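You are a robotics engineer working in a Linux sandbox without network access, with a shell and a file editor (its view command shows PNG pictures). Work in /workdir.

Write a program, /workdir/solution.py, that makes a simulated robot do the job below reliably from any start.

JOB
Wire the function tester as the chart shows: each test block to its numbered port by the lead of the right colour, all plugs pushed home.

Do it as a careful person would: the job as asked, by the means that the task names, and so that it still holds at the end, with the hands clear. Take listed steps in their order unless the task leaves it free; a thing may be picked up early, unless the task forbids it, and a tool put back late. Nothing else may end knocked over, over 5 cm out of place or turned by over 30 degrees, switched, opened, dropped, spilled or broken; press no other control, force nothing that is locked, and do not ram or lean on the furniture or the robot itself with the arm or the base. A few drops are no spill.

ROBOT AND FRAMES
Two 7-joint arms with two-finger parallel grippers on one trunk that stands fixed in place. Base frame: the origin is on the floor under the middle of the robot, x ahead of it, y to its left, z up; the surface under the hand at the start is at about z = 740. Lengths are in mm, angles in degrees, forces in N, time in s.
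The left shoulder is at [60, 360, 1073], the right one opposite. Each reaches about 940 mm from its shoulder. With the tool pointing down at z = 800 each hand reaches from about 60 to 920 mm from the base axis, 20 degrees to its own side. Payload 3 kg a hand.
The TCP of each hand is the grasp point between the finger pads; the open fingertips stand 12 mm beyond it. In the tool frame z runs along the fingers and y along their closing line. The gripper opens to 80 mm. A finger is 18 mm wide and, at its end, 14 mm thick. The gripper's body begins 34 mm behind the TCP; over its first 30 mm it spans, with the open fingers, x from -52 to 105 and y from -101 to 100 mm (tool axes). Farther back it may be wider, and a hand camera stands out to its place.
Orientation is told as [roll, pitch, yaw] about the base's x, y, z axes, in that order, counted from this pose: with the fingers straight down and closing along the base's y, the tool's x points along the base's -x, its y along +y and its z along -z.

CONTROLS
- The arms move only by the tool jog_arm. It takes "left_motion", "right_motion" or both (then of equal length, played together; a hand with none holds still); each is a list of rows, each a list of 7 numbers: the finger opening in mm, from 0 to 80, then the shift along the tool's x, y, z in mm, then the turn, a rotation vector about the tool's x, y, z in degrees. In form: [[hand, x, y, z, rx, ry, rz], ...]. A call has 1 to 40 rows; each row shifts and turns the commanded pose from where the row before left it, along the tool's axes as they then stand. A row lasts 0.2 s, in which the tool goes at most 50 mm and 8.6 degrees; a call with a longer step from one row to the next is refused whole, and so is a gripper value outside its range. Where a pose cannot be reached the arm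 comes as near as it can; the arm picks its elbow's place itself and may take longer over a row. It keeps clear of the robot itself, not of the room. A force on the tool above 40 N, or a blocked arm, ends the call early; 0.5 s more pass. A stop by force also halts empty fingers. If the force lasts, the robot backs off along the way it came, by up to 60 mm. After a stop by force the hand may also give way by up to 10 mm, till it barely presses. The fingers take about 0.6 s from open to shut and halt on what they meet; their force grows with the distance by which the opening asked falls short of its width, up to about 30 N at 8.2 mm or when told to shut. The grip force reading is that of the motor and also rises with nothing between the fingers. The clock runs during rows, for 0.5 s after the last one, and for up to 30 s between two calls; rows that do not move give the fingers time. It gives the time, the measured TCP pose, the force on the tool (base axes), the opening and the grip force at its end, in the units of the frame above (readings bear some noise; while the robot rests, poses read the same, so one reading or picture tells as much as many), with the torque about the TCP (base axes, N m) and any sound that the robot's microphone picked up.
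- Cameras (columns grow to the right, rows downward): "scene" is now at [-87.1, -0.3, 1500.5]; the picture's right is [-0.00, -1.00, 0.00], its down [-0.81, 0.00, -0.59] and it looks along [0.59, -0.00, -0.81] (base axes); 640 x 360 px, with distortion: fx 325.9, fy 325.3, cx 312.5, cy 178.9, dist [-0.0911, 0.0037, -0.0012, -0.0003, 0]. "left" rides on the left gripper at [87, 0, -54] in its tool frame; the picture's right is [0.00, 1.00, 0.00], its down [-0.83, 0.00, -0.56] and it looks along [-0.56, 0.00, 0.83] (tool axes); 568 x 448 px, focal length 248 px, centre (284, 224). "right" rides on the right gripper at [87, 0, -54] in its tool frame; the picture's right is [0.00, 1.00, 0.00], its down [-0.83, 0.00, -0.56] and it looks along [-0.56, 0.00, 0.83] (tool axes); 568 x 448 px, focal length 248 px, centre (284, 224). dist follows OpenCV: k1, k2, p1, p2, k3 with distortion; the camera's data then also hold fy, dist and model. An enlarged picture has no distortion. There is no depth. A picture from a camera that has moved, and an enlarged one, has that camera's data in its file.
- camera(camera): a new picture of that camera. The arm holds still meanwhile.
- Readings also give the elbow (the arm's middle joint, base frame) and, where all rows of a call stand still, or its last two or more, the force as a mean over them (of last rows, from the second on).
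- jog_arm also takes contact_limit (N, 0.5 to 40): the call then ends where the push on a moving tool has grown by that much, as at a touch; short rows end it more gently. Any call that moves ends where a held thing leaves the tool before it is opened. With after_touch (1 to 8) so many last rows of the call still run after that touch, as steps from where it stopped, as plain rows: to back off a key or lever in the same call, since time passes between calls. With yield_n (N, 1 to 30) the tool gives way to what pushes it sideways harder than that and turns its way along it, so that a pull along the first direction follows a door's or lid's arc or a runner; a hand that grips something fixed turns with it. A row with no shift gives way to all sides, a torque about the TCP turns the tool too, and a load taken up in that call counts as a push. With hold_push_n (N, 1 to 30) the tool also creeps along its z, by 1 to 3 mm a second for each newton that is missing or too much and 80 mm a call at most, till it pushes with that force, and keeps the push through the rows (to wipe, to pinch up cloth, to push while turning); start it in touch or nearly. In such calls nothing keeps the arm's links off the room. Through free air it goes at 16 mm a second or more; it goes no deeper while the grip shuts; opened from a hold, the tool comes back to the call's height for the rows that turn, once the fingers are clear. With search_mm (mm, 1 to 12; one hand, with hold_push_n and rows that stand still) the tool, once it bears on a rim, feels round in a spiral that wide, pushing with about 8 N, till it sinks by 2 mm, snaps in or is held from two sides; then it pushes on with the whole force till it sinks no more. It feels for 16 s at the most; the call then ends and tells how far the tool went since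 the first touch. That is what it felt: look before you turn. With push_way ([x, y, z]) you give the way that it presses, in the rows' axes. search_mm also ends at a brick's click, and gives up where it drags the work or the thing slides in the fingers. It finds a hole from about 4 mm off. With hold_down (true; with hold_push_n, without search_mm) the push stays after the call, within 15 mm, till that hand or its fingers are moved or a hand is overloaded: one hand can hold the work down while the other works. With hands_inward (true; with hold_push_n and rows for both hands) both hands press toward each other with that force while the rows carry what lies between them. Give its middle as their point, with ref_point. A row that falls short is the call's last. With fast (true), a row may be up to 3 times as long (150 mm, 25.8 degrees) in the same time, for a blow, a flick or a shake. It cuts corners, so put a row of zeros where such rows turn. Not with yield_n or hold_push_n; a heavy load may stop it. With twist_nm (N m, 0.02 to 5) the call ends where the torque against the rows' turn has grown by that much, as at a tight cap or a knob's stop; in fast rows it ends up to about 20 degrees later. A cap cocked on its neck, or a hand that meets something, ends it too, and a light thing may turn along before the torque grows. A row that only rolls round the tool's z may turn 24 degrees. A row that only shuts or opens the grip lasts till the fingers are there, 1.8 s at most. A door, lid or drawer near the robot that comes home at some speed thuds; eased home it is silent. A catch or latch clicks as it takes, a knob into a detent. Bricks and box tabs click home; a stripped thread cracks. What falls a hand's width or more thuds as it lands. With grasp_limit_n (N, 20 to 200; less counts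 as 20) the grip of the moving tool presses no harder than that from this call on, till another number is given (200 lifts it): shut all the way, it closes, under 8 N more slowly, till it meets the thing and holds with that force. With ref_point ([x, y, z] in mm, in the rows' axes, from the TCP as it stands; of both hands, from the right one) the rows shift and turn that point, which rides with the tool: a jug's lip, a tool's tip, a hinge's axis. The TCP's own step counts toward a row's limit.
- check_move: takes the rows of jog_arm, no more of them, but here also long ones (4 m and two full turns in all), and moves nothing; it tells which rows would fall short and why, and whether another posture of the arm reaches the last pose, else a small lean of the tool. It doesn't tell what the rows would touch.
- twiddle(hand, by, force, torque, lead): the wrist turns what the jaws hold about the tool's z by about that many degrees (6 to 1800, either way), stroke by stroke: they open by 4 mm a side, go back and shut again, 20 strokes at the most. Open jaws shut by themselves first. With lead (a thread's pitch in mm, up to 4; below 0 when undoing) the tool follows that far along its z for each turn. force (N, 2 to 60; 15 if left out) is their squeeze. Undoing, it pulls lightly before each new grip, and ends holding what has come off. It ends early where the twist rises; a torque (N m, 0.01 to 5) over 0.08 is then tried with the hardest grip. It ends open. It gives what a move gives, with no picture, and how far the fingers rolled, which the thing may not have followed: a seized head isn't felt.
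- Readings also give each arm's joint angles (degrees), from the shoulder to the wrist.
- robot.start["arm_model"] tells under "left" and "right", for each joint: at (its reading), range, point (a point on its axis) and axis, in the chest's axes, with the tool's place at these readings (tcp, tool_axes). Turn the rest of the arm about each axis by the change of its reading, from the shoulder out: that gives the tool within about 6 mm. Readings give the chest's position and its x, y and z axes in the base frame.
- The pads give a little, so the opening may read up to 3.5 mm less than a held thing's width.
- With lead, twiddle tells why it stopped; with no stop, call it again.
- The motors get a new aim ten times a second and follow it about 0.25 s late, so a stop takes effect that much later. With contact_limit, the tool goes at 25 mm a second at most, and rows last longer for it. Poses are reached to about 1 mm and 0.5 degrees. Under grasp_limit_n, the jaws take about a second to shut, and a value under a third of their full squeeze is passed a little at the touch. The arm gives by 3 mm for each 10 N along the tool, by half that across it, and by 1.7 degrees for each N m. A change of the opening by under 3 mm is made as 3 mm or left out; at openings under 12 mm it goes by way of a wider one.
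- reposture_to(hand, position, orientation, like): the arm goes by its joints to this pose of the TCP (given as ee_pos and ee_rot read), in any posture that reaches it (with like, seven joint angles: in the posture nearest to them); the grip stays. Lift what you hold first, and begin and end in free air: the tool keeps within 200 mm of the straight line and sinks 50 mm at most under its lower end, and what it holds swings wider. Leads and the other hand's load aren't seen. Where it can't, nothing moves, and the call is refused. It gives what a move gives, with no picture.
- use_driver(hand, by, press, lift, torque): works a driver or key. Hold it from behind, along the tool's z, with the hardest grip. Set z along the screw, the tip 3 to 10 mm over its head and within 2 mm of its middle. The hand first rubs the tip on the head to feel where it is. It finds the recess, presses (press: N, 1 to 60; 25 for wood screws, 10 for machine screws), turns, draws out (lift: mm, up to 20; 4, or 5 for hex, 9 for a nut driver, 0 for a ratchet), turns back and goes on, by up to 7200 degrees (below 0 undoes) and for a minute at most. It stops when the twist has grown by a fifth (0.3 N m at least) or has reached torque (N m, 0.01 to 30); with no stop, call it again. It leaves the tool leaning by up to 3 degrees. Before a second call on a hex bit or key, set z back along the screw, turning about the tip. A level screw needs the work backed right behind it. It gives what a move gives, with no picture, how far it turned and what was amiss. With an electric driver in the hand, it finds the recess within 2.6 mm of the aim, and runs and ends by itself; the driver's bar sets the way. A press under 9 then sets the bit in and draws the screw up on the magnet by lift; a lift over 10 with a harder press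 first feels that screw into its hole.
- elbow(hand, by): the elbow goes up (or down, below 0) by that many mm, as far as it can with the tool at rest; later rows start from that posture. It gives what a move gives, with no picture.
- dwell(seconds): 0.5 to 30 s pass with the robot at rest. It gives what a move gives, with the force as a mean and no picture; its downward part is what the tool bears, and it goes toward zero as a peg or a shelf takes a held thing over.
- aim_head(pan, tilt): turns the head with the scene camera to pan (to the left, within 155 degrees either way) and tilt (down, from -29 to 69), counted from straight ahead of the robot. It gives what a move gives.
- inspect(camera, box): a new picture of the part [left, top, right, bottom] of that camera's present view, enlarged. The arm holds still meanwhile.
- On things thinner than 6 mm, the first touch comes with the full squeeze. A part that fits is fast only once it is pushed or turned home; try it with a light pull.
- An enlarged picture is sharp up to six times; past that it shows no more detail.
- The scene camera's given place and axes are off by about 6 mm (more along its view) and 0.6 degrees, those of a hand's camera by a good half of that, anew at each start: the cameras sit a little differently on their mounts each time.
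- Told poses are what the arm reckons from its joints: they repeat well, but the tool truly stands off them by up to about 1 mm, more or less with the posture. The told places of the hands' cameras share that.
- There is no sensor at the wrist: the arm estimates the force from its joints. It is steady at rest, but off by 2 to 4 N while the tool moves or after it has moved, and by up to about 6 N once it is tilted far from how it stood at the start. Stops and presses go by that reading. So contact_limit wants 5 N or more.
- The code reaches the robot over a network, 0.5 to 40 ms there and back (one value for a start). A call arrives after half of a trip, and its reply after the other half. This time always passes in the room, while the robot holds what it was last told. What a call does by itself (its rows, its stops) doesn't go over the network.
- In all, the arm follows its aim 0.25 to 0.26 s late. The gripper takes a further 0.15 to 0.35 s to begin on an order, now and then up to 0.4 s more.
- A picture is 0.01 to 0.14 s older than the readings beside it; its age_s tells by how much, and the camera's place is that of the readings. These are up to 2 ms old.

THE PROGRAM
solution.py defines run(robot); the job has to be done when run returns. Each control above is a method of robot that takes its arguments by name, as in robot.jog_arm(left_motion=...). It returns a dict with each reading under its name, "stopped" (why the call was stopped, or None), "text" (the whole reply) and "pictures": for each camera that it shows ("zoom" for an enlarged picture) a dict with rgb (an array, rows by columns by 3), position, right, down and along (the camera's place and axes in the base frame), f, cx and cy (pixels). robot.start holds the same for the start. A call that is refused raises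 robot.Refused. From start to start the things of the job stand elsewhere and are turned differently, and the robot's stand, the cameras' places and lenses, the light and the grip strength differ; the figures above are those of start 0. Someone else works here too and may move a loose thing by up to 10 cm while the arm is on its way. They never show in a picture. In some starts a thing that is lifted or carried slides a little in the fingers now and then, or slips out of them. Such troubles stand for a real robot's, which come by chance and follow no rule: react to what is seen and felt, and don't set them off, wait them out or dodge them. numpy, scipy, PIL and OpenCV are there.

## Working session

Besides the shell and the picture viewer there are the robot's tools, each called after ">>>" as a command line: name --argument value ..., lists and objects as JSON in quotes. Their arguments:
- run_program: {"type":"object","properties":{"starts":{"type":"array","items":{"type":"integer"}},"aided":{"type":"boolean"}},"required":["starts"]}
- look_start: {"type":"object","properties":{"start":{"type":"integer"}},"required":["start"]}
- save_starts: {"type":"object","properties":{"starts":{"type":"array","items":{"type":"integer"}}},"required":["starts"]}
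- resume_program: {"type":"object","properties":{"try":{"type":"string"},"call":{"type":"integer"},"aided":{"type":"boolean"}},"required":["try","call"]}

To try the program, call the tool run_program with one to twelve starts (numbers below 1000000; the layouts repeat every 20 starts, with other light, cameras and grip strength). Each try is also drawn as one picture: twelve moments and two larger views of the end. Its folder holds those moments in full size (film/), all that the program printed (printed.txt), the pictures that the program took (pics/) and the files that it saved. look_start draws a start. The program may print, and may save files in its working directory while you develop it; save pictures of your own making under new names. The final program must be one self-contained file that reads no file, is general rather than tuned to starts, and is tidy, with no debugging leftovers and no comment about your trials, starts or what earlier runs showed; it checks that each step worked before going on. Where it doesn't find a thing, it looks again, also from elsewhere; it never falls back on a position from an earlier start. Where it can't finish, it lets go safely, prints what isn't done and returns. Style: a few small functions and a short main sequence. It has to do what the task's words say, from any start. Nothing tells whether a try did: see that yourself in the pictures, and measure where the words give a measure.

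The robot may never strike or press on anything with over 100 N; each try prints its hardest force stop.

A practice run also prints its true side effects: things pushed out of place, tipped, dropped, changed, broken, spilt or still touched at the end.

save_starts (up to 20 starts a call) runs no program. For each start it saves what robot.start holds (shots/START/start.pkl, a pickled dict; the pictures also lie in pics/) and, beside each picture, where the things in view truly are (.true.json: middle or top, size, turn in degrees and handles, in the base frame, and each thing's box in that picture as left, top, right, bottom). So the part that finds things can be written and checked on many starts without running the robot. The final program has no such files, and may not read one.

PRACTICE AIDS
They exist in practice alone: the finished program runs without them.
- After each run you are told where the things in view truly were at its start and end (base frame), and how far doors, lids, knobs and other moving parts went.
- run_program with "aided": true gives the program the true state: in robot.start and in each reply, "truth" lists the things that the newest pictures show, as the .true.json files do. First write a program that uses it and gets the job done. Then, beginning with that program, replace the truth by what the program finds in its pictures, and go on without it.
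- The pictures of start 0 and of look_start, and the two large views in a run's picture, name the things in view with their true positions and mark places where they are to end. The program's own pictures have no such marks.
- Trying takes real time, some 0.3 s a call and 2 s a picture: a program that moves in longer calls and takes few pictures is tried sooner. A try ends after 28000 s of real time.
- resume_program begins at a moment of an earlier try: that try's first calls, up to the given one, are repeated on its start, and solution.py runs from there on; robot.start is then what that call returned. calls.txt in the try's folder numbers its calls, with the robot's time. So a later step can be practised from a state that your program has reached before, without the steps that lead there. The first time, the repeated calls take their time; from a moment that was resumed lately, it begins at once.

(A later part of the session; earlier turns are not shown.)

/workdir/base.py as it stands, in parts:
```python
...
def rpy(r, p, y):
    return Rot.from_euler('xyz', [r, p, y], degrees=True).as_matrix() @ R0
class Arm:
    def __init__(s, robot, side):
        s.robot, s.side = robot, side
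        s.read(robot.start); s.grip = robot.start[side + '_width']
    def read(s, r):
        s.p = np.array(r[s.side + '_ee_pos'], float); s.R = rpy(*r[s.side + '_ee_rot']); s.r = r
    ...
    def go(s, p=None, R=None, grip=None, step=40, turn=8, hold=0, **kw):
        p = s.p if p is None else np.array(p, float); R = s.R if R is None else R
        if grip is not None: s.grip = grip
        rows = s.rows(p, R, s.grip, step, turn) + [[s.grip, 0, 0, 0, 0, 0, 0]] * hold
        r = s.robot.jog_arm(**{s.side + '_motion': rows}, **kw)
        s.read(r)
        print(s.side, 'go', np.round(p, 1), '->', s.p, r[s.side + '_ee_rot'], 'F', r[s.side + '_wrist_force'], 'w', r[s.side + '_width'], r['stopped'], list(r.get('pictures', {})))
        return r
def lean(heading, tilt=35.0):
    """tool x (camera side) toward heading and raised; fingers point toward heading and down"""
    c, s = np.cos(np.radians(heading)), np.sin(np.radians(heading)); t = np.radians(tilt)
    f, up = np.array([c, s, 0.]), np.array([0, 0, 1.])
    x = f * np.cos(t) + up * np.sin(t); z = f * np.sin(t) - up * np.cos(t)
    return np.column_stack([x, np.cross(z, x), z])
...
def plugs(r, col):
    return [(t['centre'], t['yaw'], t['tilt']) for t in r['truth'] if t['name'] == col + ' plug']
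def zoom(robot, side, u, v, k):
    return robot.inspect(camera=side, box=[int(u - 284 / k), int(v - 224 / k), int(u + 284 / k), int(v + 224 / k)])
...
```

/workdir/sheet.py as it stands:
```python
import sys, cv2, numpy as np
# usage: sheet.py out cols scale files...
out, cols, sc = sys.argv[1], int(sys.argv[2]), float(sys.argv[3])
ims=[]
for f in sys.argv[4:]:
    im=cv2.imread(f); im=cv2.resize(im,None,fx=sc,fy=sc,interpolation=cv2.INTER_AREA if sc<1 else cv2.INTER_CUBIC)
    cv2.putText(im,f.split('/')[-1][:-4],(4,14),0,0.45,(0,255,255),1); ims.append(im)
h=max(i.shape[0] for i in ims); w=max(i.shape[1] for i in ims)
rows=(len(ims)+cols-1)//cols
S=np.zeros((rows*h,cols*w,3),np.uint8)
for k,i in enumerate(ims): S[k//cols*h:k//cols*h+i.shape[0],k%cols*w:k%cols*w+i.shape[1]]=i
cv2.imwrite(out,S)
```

>>> run_program --starts '[0]' --aided true

```text
start 0: the program ran to its end; ended at 15 s after 17 calls; force stops 0; side effects: test blue lead a is still touched; picture: runs/006_start0/film.png
truly, at the start (base frame, mm): red lead middle [459.0, 39.0, 743.0]; red plug middle [466.0, 315.0, 747.0], turned -91.0 degrees; red plug middle [447.0, -236.0, 747.0], turned -99.0 degrees; blue lead middle [281.0, 70.0, 743.0]; blue plug middle [282.0, 346.0, 747.0], turned -89.0 degrees; blue plug middle [284.0, -206.0, 747.0], turned -84.0 degrees; yellow lead middle [505.0, 115.0, 743.0]; yellow plug middle [512.0, 301.0, 747.0], turned -103.0 degrees; yellow plug middle [494.0, -70.0, 747.0], turned -81.0 degrees; green lead middle [424.0, -154.0, 743.0]; green plug middle [439.0, 61.0, 747.0], turned 80.0 degrees; green plug middle [411.0, -370.0, 747.0], turned -134.0 degrees; white lead middle [375.0, 10.0, 743.0]; white plug middle [336.0, 232.0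, 747.0], turned 103.0 degrees; white plug middle [409.0, -213.0, 747.0], turned 96.0 degrees; wiring chart middle [782.0, 126.0, 906.0], turned -86.0 degrees
truly, at the end (base frame, mm): red lead middle [459.0, 39.0, 743.0]; red plug middle [466.0, 315.0, 747.0], turned -91.0 degrees; red plug middle [447.0, -236.0, 747.0], turned -99.0 degrees; blue lead middle [346.0, 110.0, 750.0]; blue plug middle [489.0, 315.0, 776.0], turned 47.0 degrees; blue plug middle [284.0, -155.0, 747.0], turned 111.0 degrees; yellow lead middle [505.0, 115.0, 743.0]; yellow plug middle [512.0, 301.0, 747.0], turned -103.0 degrees; yellow plug middle [494.0, -70.0, 747.0], turned -81.0 degrees; green lead middle [424.0, -154.0, 743.0]; green plug middle [439.0, 61.0, 747.0], turned 80.0 degrees; green plug middle [411.0, -370.0, 747.0], turned -134.0 degrees; white lead middle [375.0, 10.0, 743.0]; white plug middle [336.0, 232.0, 747.0], turned 94.0 degrees; white plug middle [409.0, -213.0, 747.0], turned 97.0 degrees; wiring chart middle [782.0, 126.0, 906.0], turned -86.0 degrees
right go [ 400. -480. 1050.] -> [ 400.2 -480.6 1050.1] [0.2, -0.1, 0.1] F [-0.9, -0.5, -0.7] w 80.0 None []
left go [350. 346. 950.] -> [349.5 346.2 950.3] [0.0, 35.0, -89.0] F [0.5, -0.1, -1.1] w 28.2 None []
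[12.1, -27.5, 8.0, 166.6, -34.4, 58.9, -47.3]
left go [282.1 341.5 815.8] -> [281.8 341.1 815.4] [0.1, 35.1, -88.7] F [1.6, 0.3, -1.9] w 28.2 None []
[26.3, -4.7, -7.3, 173.7, -57.6, 40.5, -15.5]
left go [282.1 341.5 765.8] -> [282.5 341.2 766.4] [0.2, 35.0, -89.2] F [-0.5, 1.2, -2.1] w 28.2 None []
left go [282.1 341.5 755.8] -> [282.  341.4 755.3] [-0.4, 34.9, -89.0] F [-0.8, 0.7, 0.4] w 28.3 None []
left go [282.  341.4 755.3] -> [281.9 341.4 755.4] [-0.4, 34.9, -89.0] F [-1.0, 0.7, -0.4] w 14.4 None []
29.4
left go [282.1 341.5 815.8] -> [282.4 341.4 815.2] [0.2, 35.0, -88.9] F [0.0, -0.1, -2.2] w 14.4 None []
left go [400. 314. 790.] -> [397.1 314.3 791.2] [-0.1, 35.0, -177.9] F [1.0, 1.1, 1.2] w 14.4 None []
[-6.9, 9.9, 13.2, 159.0, -163.8, 24.3, -9.4]
[([401.0, 315.0, 784.0], 37.0, 91), ([284.0, -181.0, 747.0], 136.0, 90)]
left go [485. 314. 784.] -> [484.  314.6 784.2] [-0.1, 34.7, 179.9] F [-0.1, 0.6, 0.3] w 14.4 None []
[([488.0, 315.0, 776.0], 48.0, 90), ([284.0, -155.0, 747.0], 113.0, 90)]
real 8.520994663238525
```

```bash
cd /workdir && python3 sheet.py tmp/a.png 4 0.8 $(ls runs/006_start0/pics/*.png | grep -v 000_)
```

```text
(no output)
```

View /workdir/tmp/a.png

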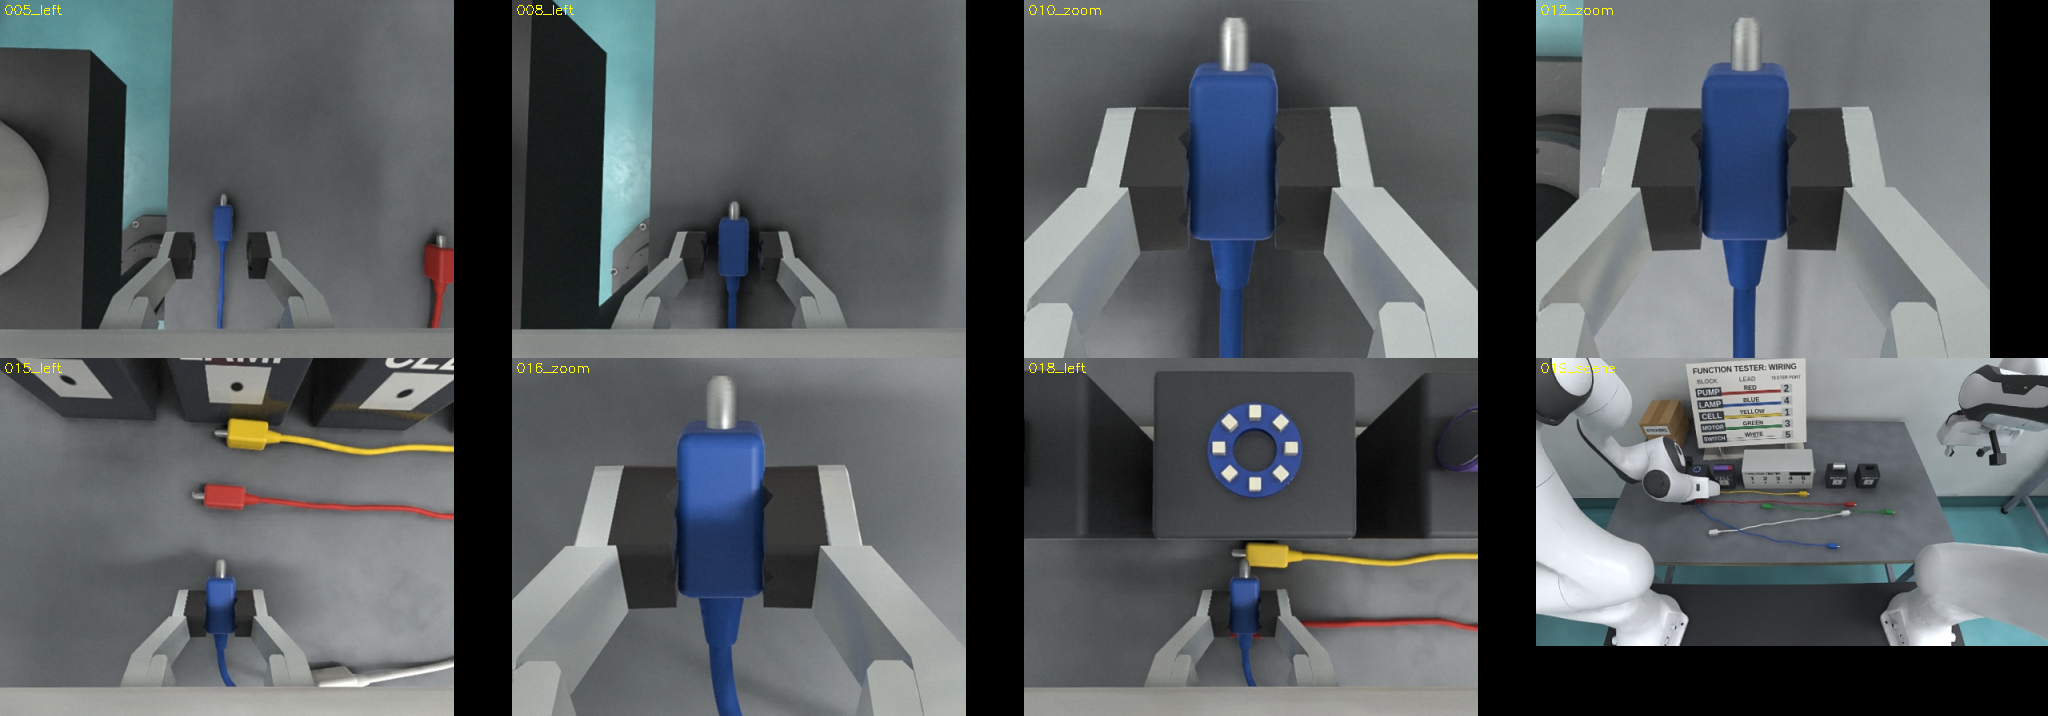

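```bash
cd /workdir && cat base.py > solution.py; cat >> solution.py <<'EOF'
def show(r):
    print('   ', [l for l in r['text'].split('\n') if not l.startswith(('right', 'chest', 'head', 'left_e', 'left j'))])
def run(robot):
    L = Arm(robot, 'left'); L.grip = 0
    L.go([495, 314.6, 784], lean(0))
    r = L.go([515, 314.6, 784], lean(0), step=2, contact_limit=6); show(r)
    print(plugs(robot.camera(camera='left'), 'blue'))
    way = list(map(float, L.R.T @ [1, 0, 0]))
    r = robot.jog_arm(left_motion=[[0, 0, 0, 0, 0, 0, 0]] * 10, hold_push_n=20, push_way=way, search_mm=6); L.read(r); show(r); print(L.p)
    print(plugs(robot.camera(camera='left'), 'blue'))
    r = robot.dwell(seconds=0.5); L.read(r); show(r); print(L.p)
    for i in range(4):
        r = L.go(L.p - [1, 0, 0], hold=2)
    print(plugs(robot.camera(camera='left'), 'blue'))
    L.go(L.p + [4, 0, 0], hold=2)
    L.go(grip=24, hold=3)
    L.go(L.p + [-10, 0, 40])
    L.go(L.p + [-40, 0, 0])
    print(plugs(zoom(robot, 'left', 284, 224, 3), 'blue'))
EOF
cat runs/006_start0/calls.txt | tail -3
```

```text
15 14.8 s jog_arm
16 14.8 s camera
17 14.8 s camera
```

>>> resume_program --try "006_start0" --call 17 --aided true

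```text
start 0: the program ran to its end; ended at 34 s after 16 calls; force stops 0; side effects: none; picture: runs/007_start0/film.png
truly, at the start (base frame, mm): red lead middle [459.0, 39.0, 743.0]; red plug middle [466.0, 315.0, 747.0], turned -91.0 degrees; red plug middle [447.0, -236.0, 747.0], turned -99.0 degrees; blue lead middle [281.0, 70.0, 743.0]; blue plug middle [282.0, 346.0, 747.0], turned -89.0 degrees; blue plug middle [284.0, -206.0, 747.0], turned -84.0 degrees; yellow lead middle [505.0, 115.0, 743.0]; yellow plug middle [512.0, 301.0, 747.0], turned -103.0 degrees; yellow plug middle [494.0, -70.0, 747.0], turned -81.0 degrees; green lead middle [424.0, -154.0, 743.0]; green plug middle [439.0, 61.0, 747.0], turned 80.0 degrees; green plug middle [411.0, -370.0, 747.0], turned -134.0 degrees; white lead middle [375.0, 10.0, 743.0]; white plug middle [336.0, 232.0, 747.0], turned 103.0 degrees; white plug middle [409.0, -213.0, 747.0], turned 96.0 degrees; wiring chart middle [782.0, 126.0, 906.0], turned -86.0 degrees
truly, at the end (base frame, mm): red lead middle [459.0, 39.0, 743.0]; red plug middle [466.0, 315.0, 747.0], turned -91.0 degrees; red plug middle [447.0, -236.0, 747.0], turned -99.0 degrees; blue lead middle [356.0, 112.0, 751.0]; blue plug middle [508.0, 310.0, 780.0], turned 169.0 degrees; blue plug middle [284.0, -150.0, 747.0], turned 110.0 degrees; yellow lead middle [505.0, 115.0, 743.0]; yellow plug middle [512.0, 301.0, 747.0], turned -103.0 degrees; yellow plug middle [494.0, -70.0, 747.0], turned -81.0 degrees; green lead middle [424.0, -154.0, 743.0]; green plug middle [439.0, 61.0, 747.0], turned 80.0 degrees; green plug middle [411.0, -370.0, 747.0], turned -134.0 degrees; white lead middle [375.0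, 10.0, 743.0]; white plug middle [336.0, 232.0, 747.0], turned 83.0 degrees; white plug middle [409.0, -213.0, 747.0], turned 90.0 degrees; wiring chart middle [782.0, 126.0, 906.0], turned -86.0 degrees
5.  314.6 784. ] -> [494.5 314.9 783.3] [0.0, 35.0, -179.9] F [-0.2, 0.4, 1.6] w 14.4 stopped in row 3 (left hand): the force on the tool changed by as much as was asked; the commanded pose now lies on the row's line, as far along as the tool got []
    ['clock: 16.6', 'left_wrist_force: [-0.2, 0.4, 1.6]', 'left_ft_torque: [0.12, 0.12, 0.16]', 'left_width: 14.4', 'left_gripper_force: 30.2', 'left_joint angles: [-10.8, 20.9, 13.6, 141.6, -163.0, 17.9, -17.3]', "stopped in row 3 (left hand): the force on the tool changed by as much as was asked; the commanded pose now lies on the row's line, as far along as the tool got"]
[([499.0, 315.0, 776.0], 29.0, 91), ([284.0, -153.0, 747.0], 101.0, 90)]
    ['clock: 24.5', 'left_wrist_force: [-0.3, 2.6, 0.4]', 'left_mean force: [-8.14, 2.15, 1.57]', 'left_ft_torque: [0.06, 0.1, -0.06]', 'left_width: 14.4', 'left_gripper_force: 30.1', 'left_joint angles: [-9.9, 21.6, 12.7, 138.9, -160.5, 14.2, -19.9]', 'the left tool went since the first touch: [9.7, -4.6, 4.4]', 'heard: snap', 'stopped in row 10 (left hand): it sank and bears again, or is held from two sides; the commanded pose is now the measured one']
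[504.3 310.2 787.9]
[([508.0, 310.0, 780.0], 132.0, 90), ([284.0, -150.0, 747.0], 107.0, 90)]
    ['clock: 25.6', 'left_wrist_force: [0.5, 1.8, 0.3]', 'left_mean force: [0.27, 2.1, 0.28]', 'left_ft_torque: [0.08, 0.08, -0.05]', 'left_width: 14.4', 'left_gripper_force: 30.0', 'left_joint angles: [-9.9, 21.6, 12.7, 138.8, -160.5, 14.2, -19.9]']
[504.3 310.2 787.9]
left go [503.3 310.2 787.9] -> [504.3 310.2 787.8] [0.2, 33.5, 180.0] F [3.4, 1.6, 0.3] w 14.4 None []
left go [503.3 310.2 787.8] -> [504.2 310.2 787.8] [0.2, 33.5, 180.0] F [5.5, 1.5, -0.3] w 14.4 None []
left go [503.2 310.2 787.8] -> [504.2 310.2 787.8] [0.2, 33.6, 180.0] F [7.7, 1.1, -0.5] w 14.4 None []
left go [503.2 310.2 787.8] -> [503.6 310.3 787.7] [0.2, 33.7, 180.0] F [9.1, 1.2, -1.0] w 14.4 None []
[([508.0, 310.0, 780.0], 11.0, 90), ([284.0, -150.0, 747.0], 111.0, 90)]
left go [507.6 310.3 787.7] -> [503.6 310.3 787.8] [0.2, 33.3, 180.0] F [-1.6, 2.4, 0.8] w 14.4 None []
left go [503.6 310.3 787.8] -> [504.6 310.1 787.9] [0.2, 33.3, 180.0] F [1.1, 1.9, 0.8] w 24.4 None []
left go [494.6 310.1 827.9] -> [494.1 310.5 827.2] [0.3, 33.3, 180.0] F [1.3, 1.3, 1.4] w 24.4 None []
left go [454.1 310.5 827.2] -> [454.  310.3 827.3] [0.3, 33.4, 180.0] F [2.2, 1.9, 0.0] w 24.4 None []
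[([508.0, 310.0, 780.0], 169.0, 90), ([284.0, -150.0, 747.0], 110.0, 90)]
```

```bash
cd /workdir && d=$(ls -d runs/* | tail -1); python3 sheet.py tmp/a.png 4 0.8 $(ls $d/pics/*.png | tail -4)
```

```text
(no output)
```

View /workdir/tmp/a.png

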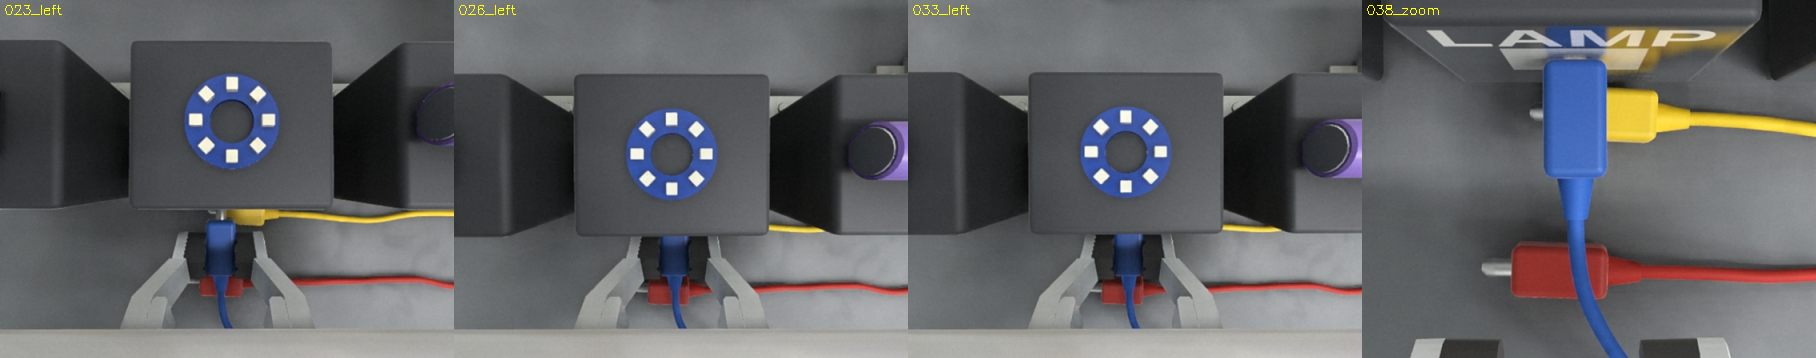

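```bash
cd /workdir && cat base.py > solution.py; cat >> solution.py <<'EOF'
def run(robot):
    L, Rr = Arm(robot, 'left'), Arm(robot, 'right')
    import io, contextlib
    with contextlib.redirect_stdout(io.StringIO()):
        L.go([380, 540, 1060], rpy(0, 0, 0)); Rr.go([380, -540, 1060], rpy(0, 0, 0))
    robot.aim_head(pan=0, tilt=47)
    robot.camera(camera='scene')
    for j in range(3):
        for i in range(3):
            robot.inspect(camera='scene', box=[50 + i * 165, j * 100, 50 + i * 165 + 208, j * 100 + 117])
EOF
```

```text
(no output)
```

>>> run_program --starts '[0,1,2,3,4,5,6,7,8,9]' --aided true

```text
start 0: the program ran to its end; ended at 6 s after 13 calls; force stops 0; side effects: none; picture: runs/008_start0/film.png
truly, at the start (base frame, mm): red lead middle [459.0, 39.0, 743.0]; red plug middle [466.0, 315.0, 747.0], turned -91.0 degrees; red plug middle [447.0, -236.0, 747.0], turned -99.0 degrees; blue lead middle [281.0, 70.0, 743.0]; blue plug middle [282.0, 346.0, 747.0], turned -89.0 degrees; blue plug middle [284.0, -206.0, 747.0], turned -84.0 degrees; yellow lead middle [505.0, 115.0, 743.0]; yellow plug middle [512.0, 301.0, 747.0], turned -103.0 degrees; yellow plug middle [494.0, -70.0, 747.0], turned -81.0 degrees; green lead middle [424.0, -154.0, 743.0]; green plug middle [439.0, 61.0, 747.0], turned 80.0 degrees; green plug middle [411.0, -370.0, 747.0], turned -134.0 degrees; white lead middle [375.0, 10.0, 743.0]; white plug middle [336.0, 232.0, 747.0], turned 103.0 degrees; white plug middle [409.0, -213.0, 747.0], turned 96.0 degrees; wiring chart middle [782.0, 126.0, 906.0], turned -86.0 degrees
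truly, at the end (base frame, mm): red lead middle [459.0, 39.0, 743.0]; red plug middle [466.0, 315.0, 747.0], turned -91.0 degrees; red plug middle [447.0, -236.0, 747.0], turned -99.0 degrees; blue lead middle [281.0, 70.0, 743.0]; blue plug middle [282.0, 346.0, 747.0], turned -89.0 degrees; blue plug middle [284.0, -206.0, 747.0], turned -84.0 degrees; yellow lead middle [505.0, 115.0, 743.0]; yellow plug middle [512.0, 301.0, 747.0], turned -103.0 degrees; yellow plug middle [494.0, -70.0, 747.0], turned -81.0 degrees; green lead middle [424.0, -154.0, 743.0]; green plug middle [439.0, 61.0, 747.0], turned 80.0 degrees; green plug middle [411.0, -370.0, 747.0], turned -134.0 degrees; white lead middle [375.0, 10.0, 743.0]; white plug middle [336.0, 232.0, 747.0], turned 103.0 degrees; white plug middle [409.0, -213.0, 747.0], turned 96.0 degrees

start 1: the program ran to its end; ended at 7 s after 13 calls; force stops 0; side effects: none; picture: runs/008_start1/film.png
truly, at the start (base frame, mm): red lead middle [433.0, 162.0, 743.0]; red plug middle [463.0, 436.0, 747.0], turned -96.0 degrees; red plug middle [399.0, -112.0, 747.0], turned -104.0 degrees; blue lead middle [289.0, 58.0, 743.0]; blue plug middle [309.0, 333.0, 747.0], turned -93.0 degrees; blue plug middle [274.0, -217.0, 747.0], turned -88.0 degrees; yellow lead middle [474.0, -30.0, 743.0]; yellow plug middle [472.0, 155.0, 747.0], turned -100.0 degrees; yellow plug middle [473.0, -216.0, 747.0], turned -78.0 degrees; green lead middle [315.0, 5.0, 743.0]; green plug middle [324.0, 221.0, 747.0], turned -92.0 degrees; green plug middle [311.0, -211.0, 747.0], turned -96.0 degrees; white lead middle [360.0, 71.0, 743.0]; white plug middle [372.0, 296.0, 747.0], turned -93.0 degrees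; white plug middle [343.0, -155.0, 747.0], turned -87.0 degrees; wiring chart middle [757.0, -58.0, 906.0], turned -93.0 degrees
truly, at the end (base frame, mm): red lead middle [433.0, 162.0, 743.0]; red plug middle [463.0, 436.0, 747.0], turned -96.0 degrees; red plug middle [399.0, -112.0, 747.0], turned -104.0 degrees; blue lead middle [289.0, 58.0, 743.0]; blue plug middle [309.0, 333.0, 747.0], turned -93.0 degrees; blue plug middle [274.0, -217.0, 747.0], turned -88.0 degrees; yellow lead middle [474.0, -30.0, 743.0]; yellow plug middle [472.0, 155.0, 747.0], turned -100.0 degrees; yellow plug middle [473.0, -216.0, 747.0], turned -78.0 degrees; green lead middle [315.0, 5.0, 743.0]; green plug middle [324.0, 221.0, 747.0], turned -92.0 degrees; green plug middle [311.0, -211.0, 747.0], turned -96.0 degrees; white lead middle [360.0, 71.0, 743.0]; white plug middle [372.0, 296.0, 747.0], turned -93.0 degrees; white plug middle [343.0, -155.0, 747.0], turned -87.0 degrees

start 2: the program ran to its end; ended at 7 s after 13 calls; force stops 0; side effects: none; picture: runs/008_start2/film.png
truly, at the start (base frame, mm): red lead middle [421.0, -88.0, 743.0]; red plug middle [404.0, 187.0, 747.0], turned -86.0 degrees; red plug middle [433.0, -364.0, 747.0], turned -94.0 degrees; blue lead middle [281.0, 104.0, 743.0]; blue plug middle [282.0, 380.0, 747.0], turned -89.0 degrees; blue plug middle [285.0, -172.0, 747.0], turned -84.0 degrees; yellow lead middle [456.0, 12.0, 743.0]; yellow plug middle [460.0, 198.0, 747.0], turned -102.0 degrees; yellow plug middle [448.0, -174.0, 747.0], turned -80.0 degrees; green lead middle [320.0, 13.0, 743.0]; green plug middle [302.0, 228.0, 747.0], turned -84.0 degrees; green plug middle [344.0, -202.0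, 747.0], turned -89.0 degrees; white lead middle [378.0, -18.0, 743.0]; white plug middle [364.0, 207.0, 747.0], turned -87.0 degrees; white plug middle [388.0, -244.0, 747.0], turned -80.0 degrees; wiring chart middle [767.0, -86.0, 906.0], turned -92.0 degrees
truly, at the end (base frame, mm): red lead middle [421.0, -88.0, 743.0]; red plug middle [404.0, 187.0, 747.0], turned -86.0 degrees; red plug middle [433.0, -364.0, 747.0], turned -94.0 degrees; blue lead middle [281.0, 104.0, 743.0]; blue plug middle [282.0, 380.0, 747.0], turned -89.0 degrees; blue plug middle [285.0, -172.0, 747.0], turned -84.0 degrees; yellow lead middle [456.0, 12.0, 743.0]; yellow plug middle [460.0, 198.0, 747.0], turned -102.0 degrees; yellow plug middle [448.0, -174.0, 747.0], turned -80.0 degrees; green lead middle [320.0, 13.0, 743.0]; green plug middle [302.0, 228.0, 747.0], turned -84.0 degrees; green plug middle [344.0, -202.0, 747.0], turned -89.0 degrees; white lead middle [378.0, -18.0, 743.0]; white plug middle [364.0, 207.0, 747.0], turned -87.0 degrees; white plug middle [388.0, -244.0, 747.0], turned -80.0 degrees

start 3: the program ran to its end; ended at 6 s after 13 calls; force stops 0; side effects: none; picture: runs/008_start3/film.png
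truly, at the start (base frame, mm): red lead middle [498.0, -49.0, 743.0]; red plug middle [494.0, 226.0, 747.0], turned -89.0 degrees; red plug middle [496.0, -325.0, 747.0], turned -97.0 degrees; blue lead middle [363.0, 55.0, 743.0]; blue plug middle [321.0, 327.0, 747.0], turned -80.0 degrees; blue plug middle [410.0, -217.0, 747.0], turned -75.0 degrees; yellow lead middle [445.0, -33.0, 743.0]; yellow plug middle [441.0, 153.0, 747.0], turned -99.0 degrees; yellow plug middle [446.0, -219.0, 747.0], turned -77.0 degrees; green lead middle [336.0, -98.0, 744.0]; green plug middle [326.0, 117.0, 747.0], turned -106.0 degrees; green plug middle [358.0, -313.0, 747.0], turned -85.0 degrees; white lead middle [325.0, 0.0, 743.0]; white plug middle [350.0, 224.0, 747.0], turned -93.0 degrees; white plug middle [306.0, -223.0, 747.0], turned -88.0 degrees; wiring chart middle [770.0, 103.0, 906.0], turned -93.0 degrees
truly, at the end (base frame, mm): red lead middle [498.0, -49.0, 743.0]; red plug middle [494.0, 226.0, 747.0], turned -89.0 degrees; red plug middle [496.0, -325.0, 747.0], turned -97.0 degrees; blue lead middle [363.0, 55.0, 743.0]; blue plug middle [321.0, 327.0, 747.0], turned -80.0 degrees; blue plug middle [410.0, -217.0, 747.0], turned -75.0 degrees; yellow lead middle [445.0, -33.0, 743.0]; yellow plug middle [441.0, 153.0, 747.0], turned -99.0 degrees; yellow plug middle [446.0, -219.0, 747.0], turned -77.0 degrees; green lead middle [336.0, -98.0, 744.0]; green plug middle [326.0, 117.0, 747.0], turned -106.0 degrees; green plug middle [358.0, -313.0, 747.0], turned -85.0 degrees; white lead middle [325.0, 0.0, 743.0]; white plug middle [350.0, 224.0, 747.0], turned -93.0 degrees; white plug middle [306.0, -223.0, 747.0], turned -88.0 degrees

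start 4: the program ran to its end; ended at 6 s after 13 calls; force stops 0; side effects: none; picture: runs/008_start4/film.png
truly, at the start (base frame, mm): red lead middle [525.0, 22.0, 743.0]; red plug middle [497.0, 296.0, 747.0], turned -84.0 degrees; red plug middle [548.0, -253.0, 747.0], turned -93.0 degrees; blue lead middle [385.0, 72.0, 743.0]; blue plug middle [428.0, 344.0, 747.0], turned -97.0 degrees; blue plug middle [347.0, -201.0, 747.0], turned -92.0 degrees; yellow lead middle [488.0, -20.0, 743.0]; yellow plug middle [492.0, 165.0, 747.0], turned -103.0 degrees; yellow plug middle [480.0, -206.0, 747.0], turned -80.0 degrees; green lead middle [426.0, -190.0, 743.0]; green plug middle [448.0, 25.0, 747.0], turned -95.0 degrees; green plug middle [408.0, -405.0, 747.0], turned -99.0 degrees; white lead middle [515.0, -85.0, 743.0]; white plug middle [526.0, 140.0, 748.0], turned -96.0 degrees; white plug middle [501.0, -311.0, 747.0], turned -88.0 degrees; stickers carton middle [873.0, 453.0, 845.0], turned -91.0 degrees
truly, at the end (base frame, mm): red lead middle [525.0, 22.0, 743.0]; red plug middle [497.0, 296.0, 747.0], turned -84.0 degrees; red plug middle [548.0, -253.0, 747.0], turned -93.0 degrees; blue lead middle [385.0, 72.0, 743.0]; blue plug middle [428.0, 344.0, 747.0], turned -97.0 degrees; blue plug middle [347.0, -201.0, 747.0], turned -92.0 degrees; yellow lead middle [488.0, -20.0, 743.0]; yellow plug middle [492.0, 165.0, 747.0], turned -103.0 degrees; yellow plug middle [480.0, -206.0, 747.0], turned -80.0 degrees; green lead middle [426.0, -190.0, 743.0]; green plug middle [448.0, 25.0, 747.0], turned -95.0 degrees; green plug middle [408.0, -405.0, 747.0], turned -99.0 degrees; white lead middle [515.0, -85.0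, 743.0]; white plug middle [526.0, 140.0, 748.0], turned -96.0 degrees; white plug middle [501.0, -311.0, 747.0], turned -88.0 degrees

start 5: the program ran to its end; ended at 8 s after 13 calls; force stops 0; side effects: none; picture: runs/008_start5/film.png
truly, at the start (base frame, mm): red lead middle [559.0, -32.0, 744.0]; red plug middle [574.0, 241.0, 747.0], turned -116.0 degrees; red plug middle [525.0, -305.0, 747.0], turned -91.0 degrees; blue lead middle [436.0, 41.0, 743.0]; blue plug middle [455.0, 316.0, 747.0], turned -93.0 degrees; blue plug middle [421.0, -234.0, 747.0], turned -88.0 degrees; yellow lead middle [626.0, 107.0, 743.0]; yellow plug middle [638.0, 293.0, 747.0], turned -104.0 degrees; yellow plug middle [611.0, -78.0, 747.0], turned -82.0 degrees; green lead middle [470.0, -9.0, 743.0]; green plug middle [464.0, 207.0, 747.0], turned -88.0 degrees; green plug middle [481.0, -224.0, 747.0], turned -92.0 degrees; white lead middle [577.0, 32.0, 743.0]; white plug middle [532.0, 252.0, 747.0], turned -48.0 degrees; white plug middle [583.0, -191.0, 747.0], turned -68.0 degrees
truly, at the end (base frame, mm): red lead middle [559.0, -32.0, 744.0]; red plug middle [574.0, 241.0, 747.0], turned -116.0 degrees; red plug middle [525.0, -305.0, 747.0], turned -91.0 degrees; blue lead middle [436.0, 41.0, 743.0]; blue plug middle [455.0, 316.0, 747.0], turned -93.0 degrees; blue plug middle [421.0, -234.0, 747.0], turned -88.0 degrees; yellow lead middle [626.0, 107.0, 743.0]; yellow plug middle [638.0, 293.0, 747.0], turned -104.0 degrees; yellow plug middle [611.0, -78.0, 747.0], turned -82.0 degrees; green lead middle [470.0, -9.0, 743.0]; green plug middle [464.0, 207.0, 747.0], turned -88.0 degrees; green plug middle [481.0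, -224.0, 747.0], turned -92.0 degrees; white lead middle [577.0, 32.0, 743.0]; white plug middle [532.0, 252.0, 747.0], turned -48.0 degrees; white plug middle [583.0, -191.0, 747.0], turned -68.0 degrees

start 6: the program ran to its end; ended at 6 s after 13 calls; force stops 0; side effects: none; picture: runs/008_start6/film.png
truly, at the start (base frame, mm): red lead middle [506.0, 118.0, 744.0]; red plug middle [540.0, 390.0, 747.0], turned -49.0 degrees; red plug middle [416.0, -137.0, 751.0], turned -166.0 degrees; blue lead middle [389.0, 2.0, 743.0]; blue plug middle [403.0, 278.0, 747.0], turned -92.0 degrees; blue plug middle [379.0, -273.0, 747.0], turned -87.0 degrees; yellow lead middle [574.0, -1.0, 743.0]; yellow plug middle [554.0, 184.0, 747.0], turned -95.0 degrees; yellow plug middle [589.0, -186.0, 747.0], turned -73.0 degrees; green lead middle [419.0, -84.0, 743.0]; green plug middle [409.0, 131.0, 747.0], turned -83.0 degrees; green plug middle [434.0, -300.0, 747.0], turned -94.0 degrees; white lead middle [485.0, -2.0, 743.0]; white plug middle [473.0, 223.0, 747.0], turned -88.0 degrees; white plug middle [491.0, -228.0, 747.0], turned -81.0 degrees
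truly, at the end (base frame, mm): red lead middle [506.0, 118.0, 744.0]; red plug middle [540.0, 390.0, 747.0], turned -49.0 degrees; red plug middle [416.0, -137.0, 751.0], turned -166.0 degrees; blue lead middle [389.0, 2.0, 743.0]; blue plug middle [403.0, 278.0, 747.0], turned -92.0 degrees; blue plug middle [379.0, -273.0, 747.0], turned -87.0 degrees; yellow lead middle [574.0, -1.0, 743.0]; yellow plug middle [554.0, 184.0, 747.0], turned -95.0 degrees; yellow plug middle [589.0, -186.0, 747.0], turned -73.0 degrees; green lead middle [419.0, -84.0, 743.0]; green plug middle [409.0, 131.0, 747.0], turned -83.0 degrees; green plug middle [434.0, -300.0, 747.0], turned -94.0 degrees; white lead middle [485.0, -2.0, 743.0]; white plug middle [473.0, 223.0, 747.0], turned -88.0 degrees; white plug middle [491.0, -228.0, 747.0], turned -81.0 degrees

start 7: the program ran to its end; ended at 7 s after 13 calls; force stops 0; side effects: none; picture: runs/008_start7/film.png
truly, at the start (base frame, mm): red lead middle [512.0, -74.0, 743.0]; red plug middle [498.0, 201.0, 747.0], turned -87.0 degrees; red plug middle [522.0, -350.0, 747.0], turned -95.0 degrees; blue lead middle [396.0, -88.0, 743.0]; blue plug middle [430.0, 186.0, 747.0], turned -96.0 degrees; blue plug middle [367.0, -362.0, 747.0], turned -91.0 degrees; yellow lead middle [556.0, -24.0, 743.0]; yellow plug middle [568.0, 162.0, 747.0], turned -105.0 degrees; yellow plug middle [540.0, -209.0, 747.0], turned -82.0 degrees; green lead middle [443.0, -223.0, 743.0]; green plug middle [433.0, -8.0, 747.0], turned -86.0 degrees; green plug middle [458.0, -438.0, 747.0], turned -91.0 degrees; white lead middle [472.0, -59.0, 743.0]; white plug middle [464.0, 167.0, 747.0], turned -89.0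 degrees; white plug middle [474.0, -285.0, 747.0], turned -82.0 degrees
truly, at the end (base frame, mm): red lead middle [512.0, -74.0, 743.0]; red plug middle [498.0, 201.0, 747.0], turned -87.0 degrees; red plug middle [522.0, -350.0, 747.0], turned -95.0 degrees; blue lead middle [396.0, -88.0, 743.0]; blue plug middle [430.0, 186.0, 747.0], turned -96.0 degrees; blue plug middle [367.0, -362.0, 747.0], turned -91.0 degrees; yellow lead middle [556.0, -24.0, 743.0]; yellow plug middle [568.0, 162.0, 747.0], turned -105.0 degrees; yellow plug middle [540.0, -209.0, 747.0], turned -82.0 degrees; green lead middle [443.0, -223.0, 743.0]; green plug middle [433.0, -8.0, 747.0], turned -86.0 degrees; green plug middle [458.0, -438.0, 747.0], turned -91.0 degrees; white lead middle [472.0, -59.0, 743.0]; white plug middle [464.0, 167.0, 747.0], turned -89.0 degrees; white plug middle [474.0, -285.0, 747.0], turned -82.0 degrees

start 8: the program crashed; ended at 0 s after 1 calls; force stops 0; side effects: none; picture: runs/008_start8/film.png
truly, at the start (base frame, mm): red lead middle [432.0, -77.0, 743.0]; red plug middle [389.0, 195.0, 747.0], turned 108.0 degrees; red plug middle [471.0, -350.0, 747.0], turned 101.0 degrees; blue lead middle [324.0, 59.0, 743.0]; blue plug middle [318.0, 335.0, 747.0], turned -87.0 degrees; blue plug middle [336.0, -217.0, 747.0], turned -82.0 degrees; yellow lead middle [528.0, -92.0, 743.0]; yellow plug middle [521.0, 94.0, 747.0], turned -102.0 degrees; yellow plug middle [532.0, -277.0, 747.0], turned -76.0 degrees; green lead middle [375.0, -180.0, 743.0]; green plug middle [372.0, 35.0, 747.0], turned -88.0 degrees; green plug middle [383.0, -396.0, 747.0], turned -93.0 degrees; white lead middle [494.0, -198.0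, 743.0]; white plug middle [540.0, 23.0, 748.0], turned -103.0 degrees; white plug middle [446.0, -418.0, 747.0], turned -97.0 degrees
truly, at the end (base frame, mm): red lead middle [432.0, -77.0, 743.0]; red plug middle [389.0, 195.0, 747.0], turned 108.0 degrees; red plug middle [471.0, -350.0, 747.0], turned 101.0 degrees; blue lead middle [324.0, 59.0, 743.0]; blue plug middle [318.0, 335.0, 747.0], turned -87.0 degrees; blue plug middle [336.0, -217.0, 747.0], turned -82.0 degrees; yellow lead middle [528.0, -92.0, 743.0]; yellow plug middle [521.0, 94.0, 747.0], turned -102.0 degrees; yellow plug middle [532.0, -277.0, 747.0], turned -76.0 degrees; green lead middle [375.0, -180.0, 743.0]; green plug middle [372.0, 35.0, 747.0], turned -88.0 degrees; green plug middle [383.0, -396.0, 747.0], turned -93.0 degrees; white lead middle [494.0, -198.0, 743.0]; white plug middle [540.0, 23.0, 748.0], turned -103.0 degrees; white plug middle [446.0, -418.0, 747.0], turned -97.0 degrees
Traceback (most recent call last):
  File "solution.py", line 44, in run
    L.go([380, 540, 1060], rpy(0, 0, 0)); Rr.go([380, -540, 1060], rpy(0, 0, 0))
    ~~~~^^^^^^^^^^^^^^^^^^^^^^^^^^^^^^^^
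  File "solution.py", line 24, in go
    r = s.robot.jog_arm(**{s.side + '_motion': rows}, **kw)
Refused: 80.1 is not a number from 0 to 80

start 9: the program crashed; ended at 0 s after 1 calls; force stops 0; side effects: none; picture: runs/008_start9/film.png
truly, at the start (base frame, mm): red lead middle [460.0, -1.0, 743.0]; red plug middle [421.0, 272.0, 747.0], turned 25.0 degrees; red plug middle [490.0, -275.0, 747.0], turned 124.0 degrees; blue lead middle [293.0, -30.0, 743.0]; blue plug middle [288.0, 245.0, 747.0], turned -83.0 degrees; blue plug middle [302.0, -306.0, 747.0], turned -74.0 degrees; yellow lead middle [466.0, 124.0, 745.0]; yellow plug middle [477.0, 309.0, 747.0], turned -142.0 degrees; yellow plug middle [452.0, -61.0, 748.0], turned -83.0 degrees; green lead middle [321.0, -19.0, 743.0]; green plug middle [334.0, 196.0, 747.0], turned -91.0 degrees; green plug middle [318.0, -234.0, 747.0], turned -69.0 degrees; white lead middle [341.0, 64.0, 744.0]; white plug middle [372.0, 288.0, 747.0], turned 82.0 degrees; white plug middle [311.0, -160.0, 748.0], turned -96.0 degrees; wiring chart middle [784.0, 193.0, 906.0], turned -83.0 degrees
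truly, at the end (base frame, mm): red lead middle [460.0, -1.0, 743.0]; red plug middle [421.0, 272.0, 747.0], turned 25.0 degrees; red plug middle [490.0, -275.0, 747.0], turned 124.0 degrees; blue lead middle [293.0, -30.0, 743.0]; blue plug middle [288.0, 245.0, 747.0], turned -83.0 degrees; blue plug middle [302.0, -306.0, 747.0], turned -74.0 degrees; yellow lead middle [466.0, 124.0, 745.0]; yellow plug middle [477.0, 309.0, 747.0], turned -142.0 degrees; yellow plug middle [452.0, -61.0, 748.0], turned -83.0 degrees; green lead middle [321.0, -19.0, 743.0]; green plug middle [334.0, 196.0, 747.0], turned -91.0 degrees; green plug middle [318.0, -234.0, 747.0], turned -69.0 degrees; white lead middle [341.0, 64.0, 744.0]; white plug middle [372.0, 288.0, 747.0], turned 82.0 degrees; white plug middle [311.0, -160.0, 748.0], turned -96.0 degrees; wiring chart middle [784.0, 193.0, 906.0], turned -83.0 degrees
Traceback (most recent call last):
  File "solution.py", line 44, in run
    L.go([380, 540, 1060], rpy(0, 0, 0)); Rr.go([380, -540, 1060], rpy(0, 0, 0))
    ~~~~^^^^^^^^^^^^^^^^^^^^^^^^^^^^^^^^
  File "solution.py", line 24, in go
    r = s.robot.jog_arm(**{s.side + '_motion': rows}, **kw)
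Refused: 80.1 is not a number from 0 to 80
```

```bash
cd /workdir; ls runs; python3 sheet.py tmp/a.png 3 1 runs/008_start0/pics/00[1-9]_*.png runs/008_start0/pics/01*.png
```

```text
002_start1
003_start0
004_start0
005_start0
006_start0
007_start0
008_start0
008_start1
008_start2
008_start3
008_start4
008_start5
008_start6
008_start7
008_start8
008_start9
```

```bash
cd /workdir && sed -i "s/s.grip = robot.start\[side + '_width'\]/s.grip = min(80, robot.start[side + '_width'])/" base.py solution.py && grep -c "min(80" solution.py
```

```text
1
```

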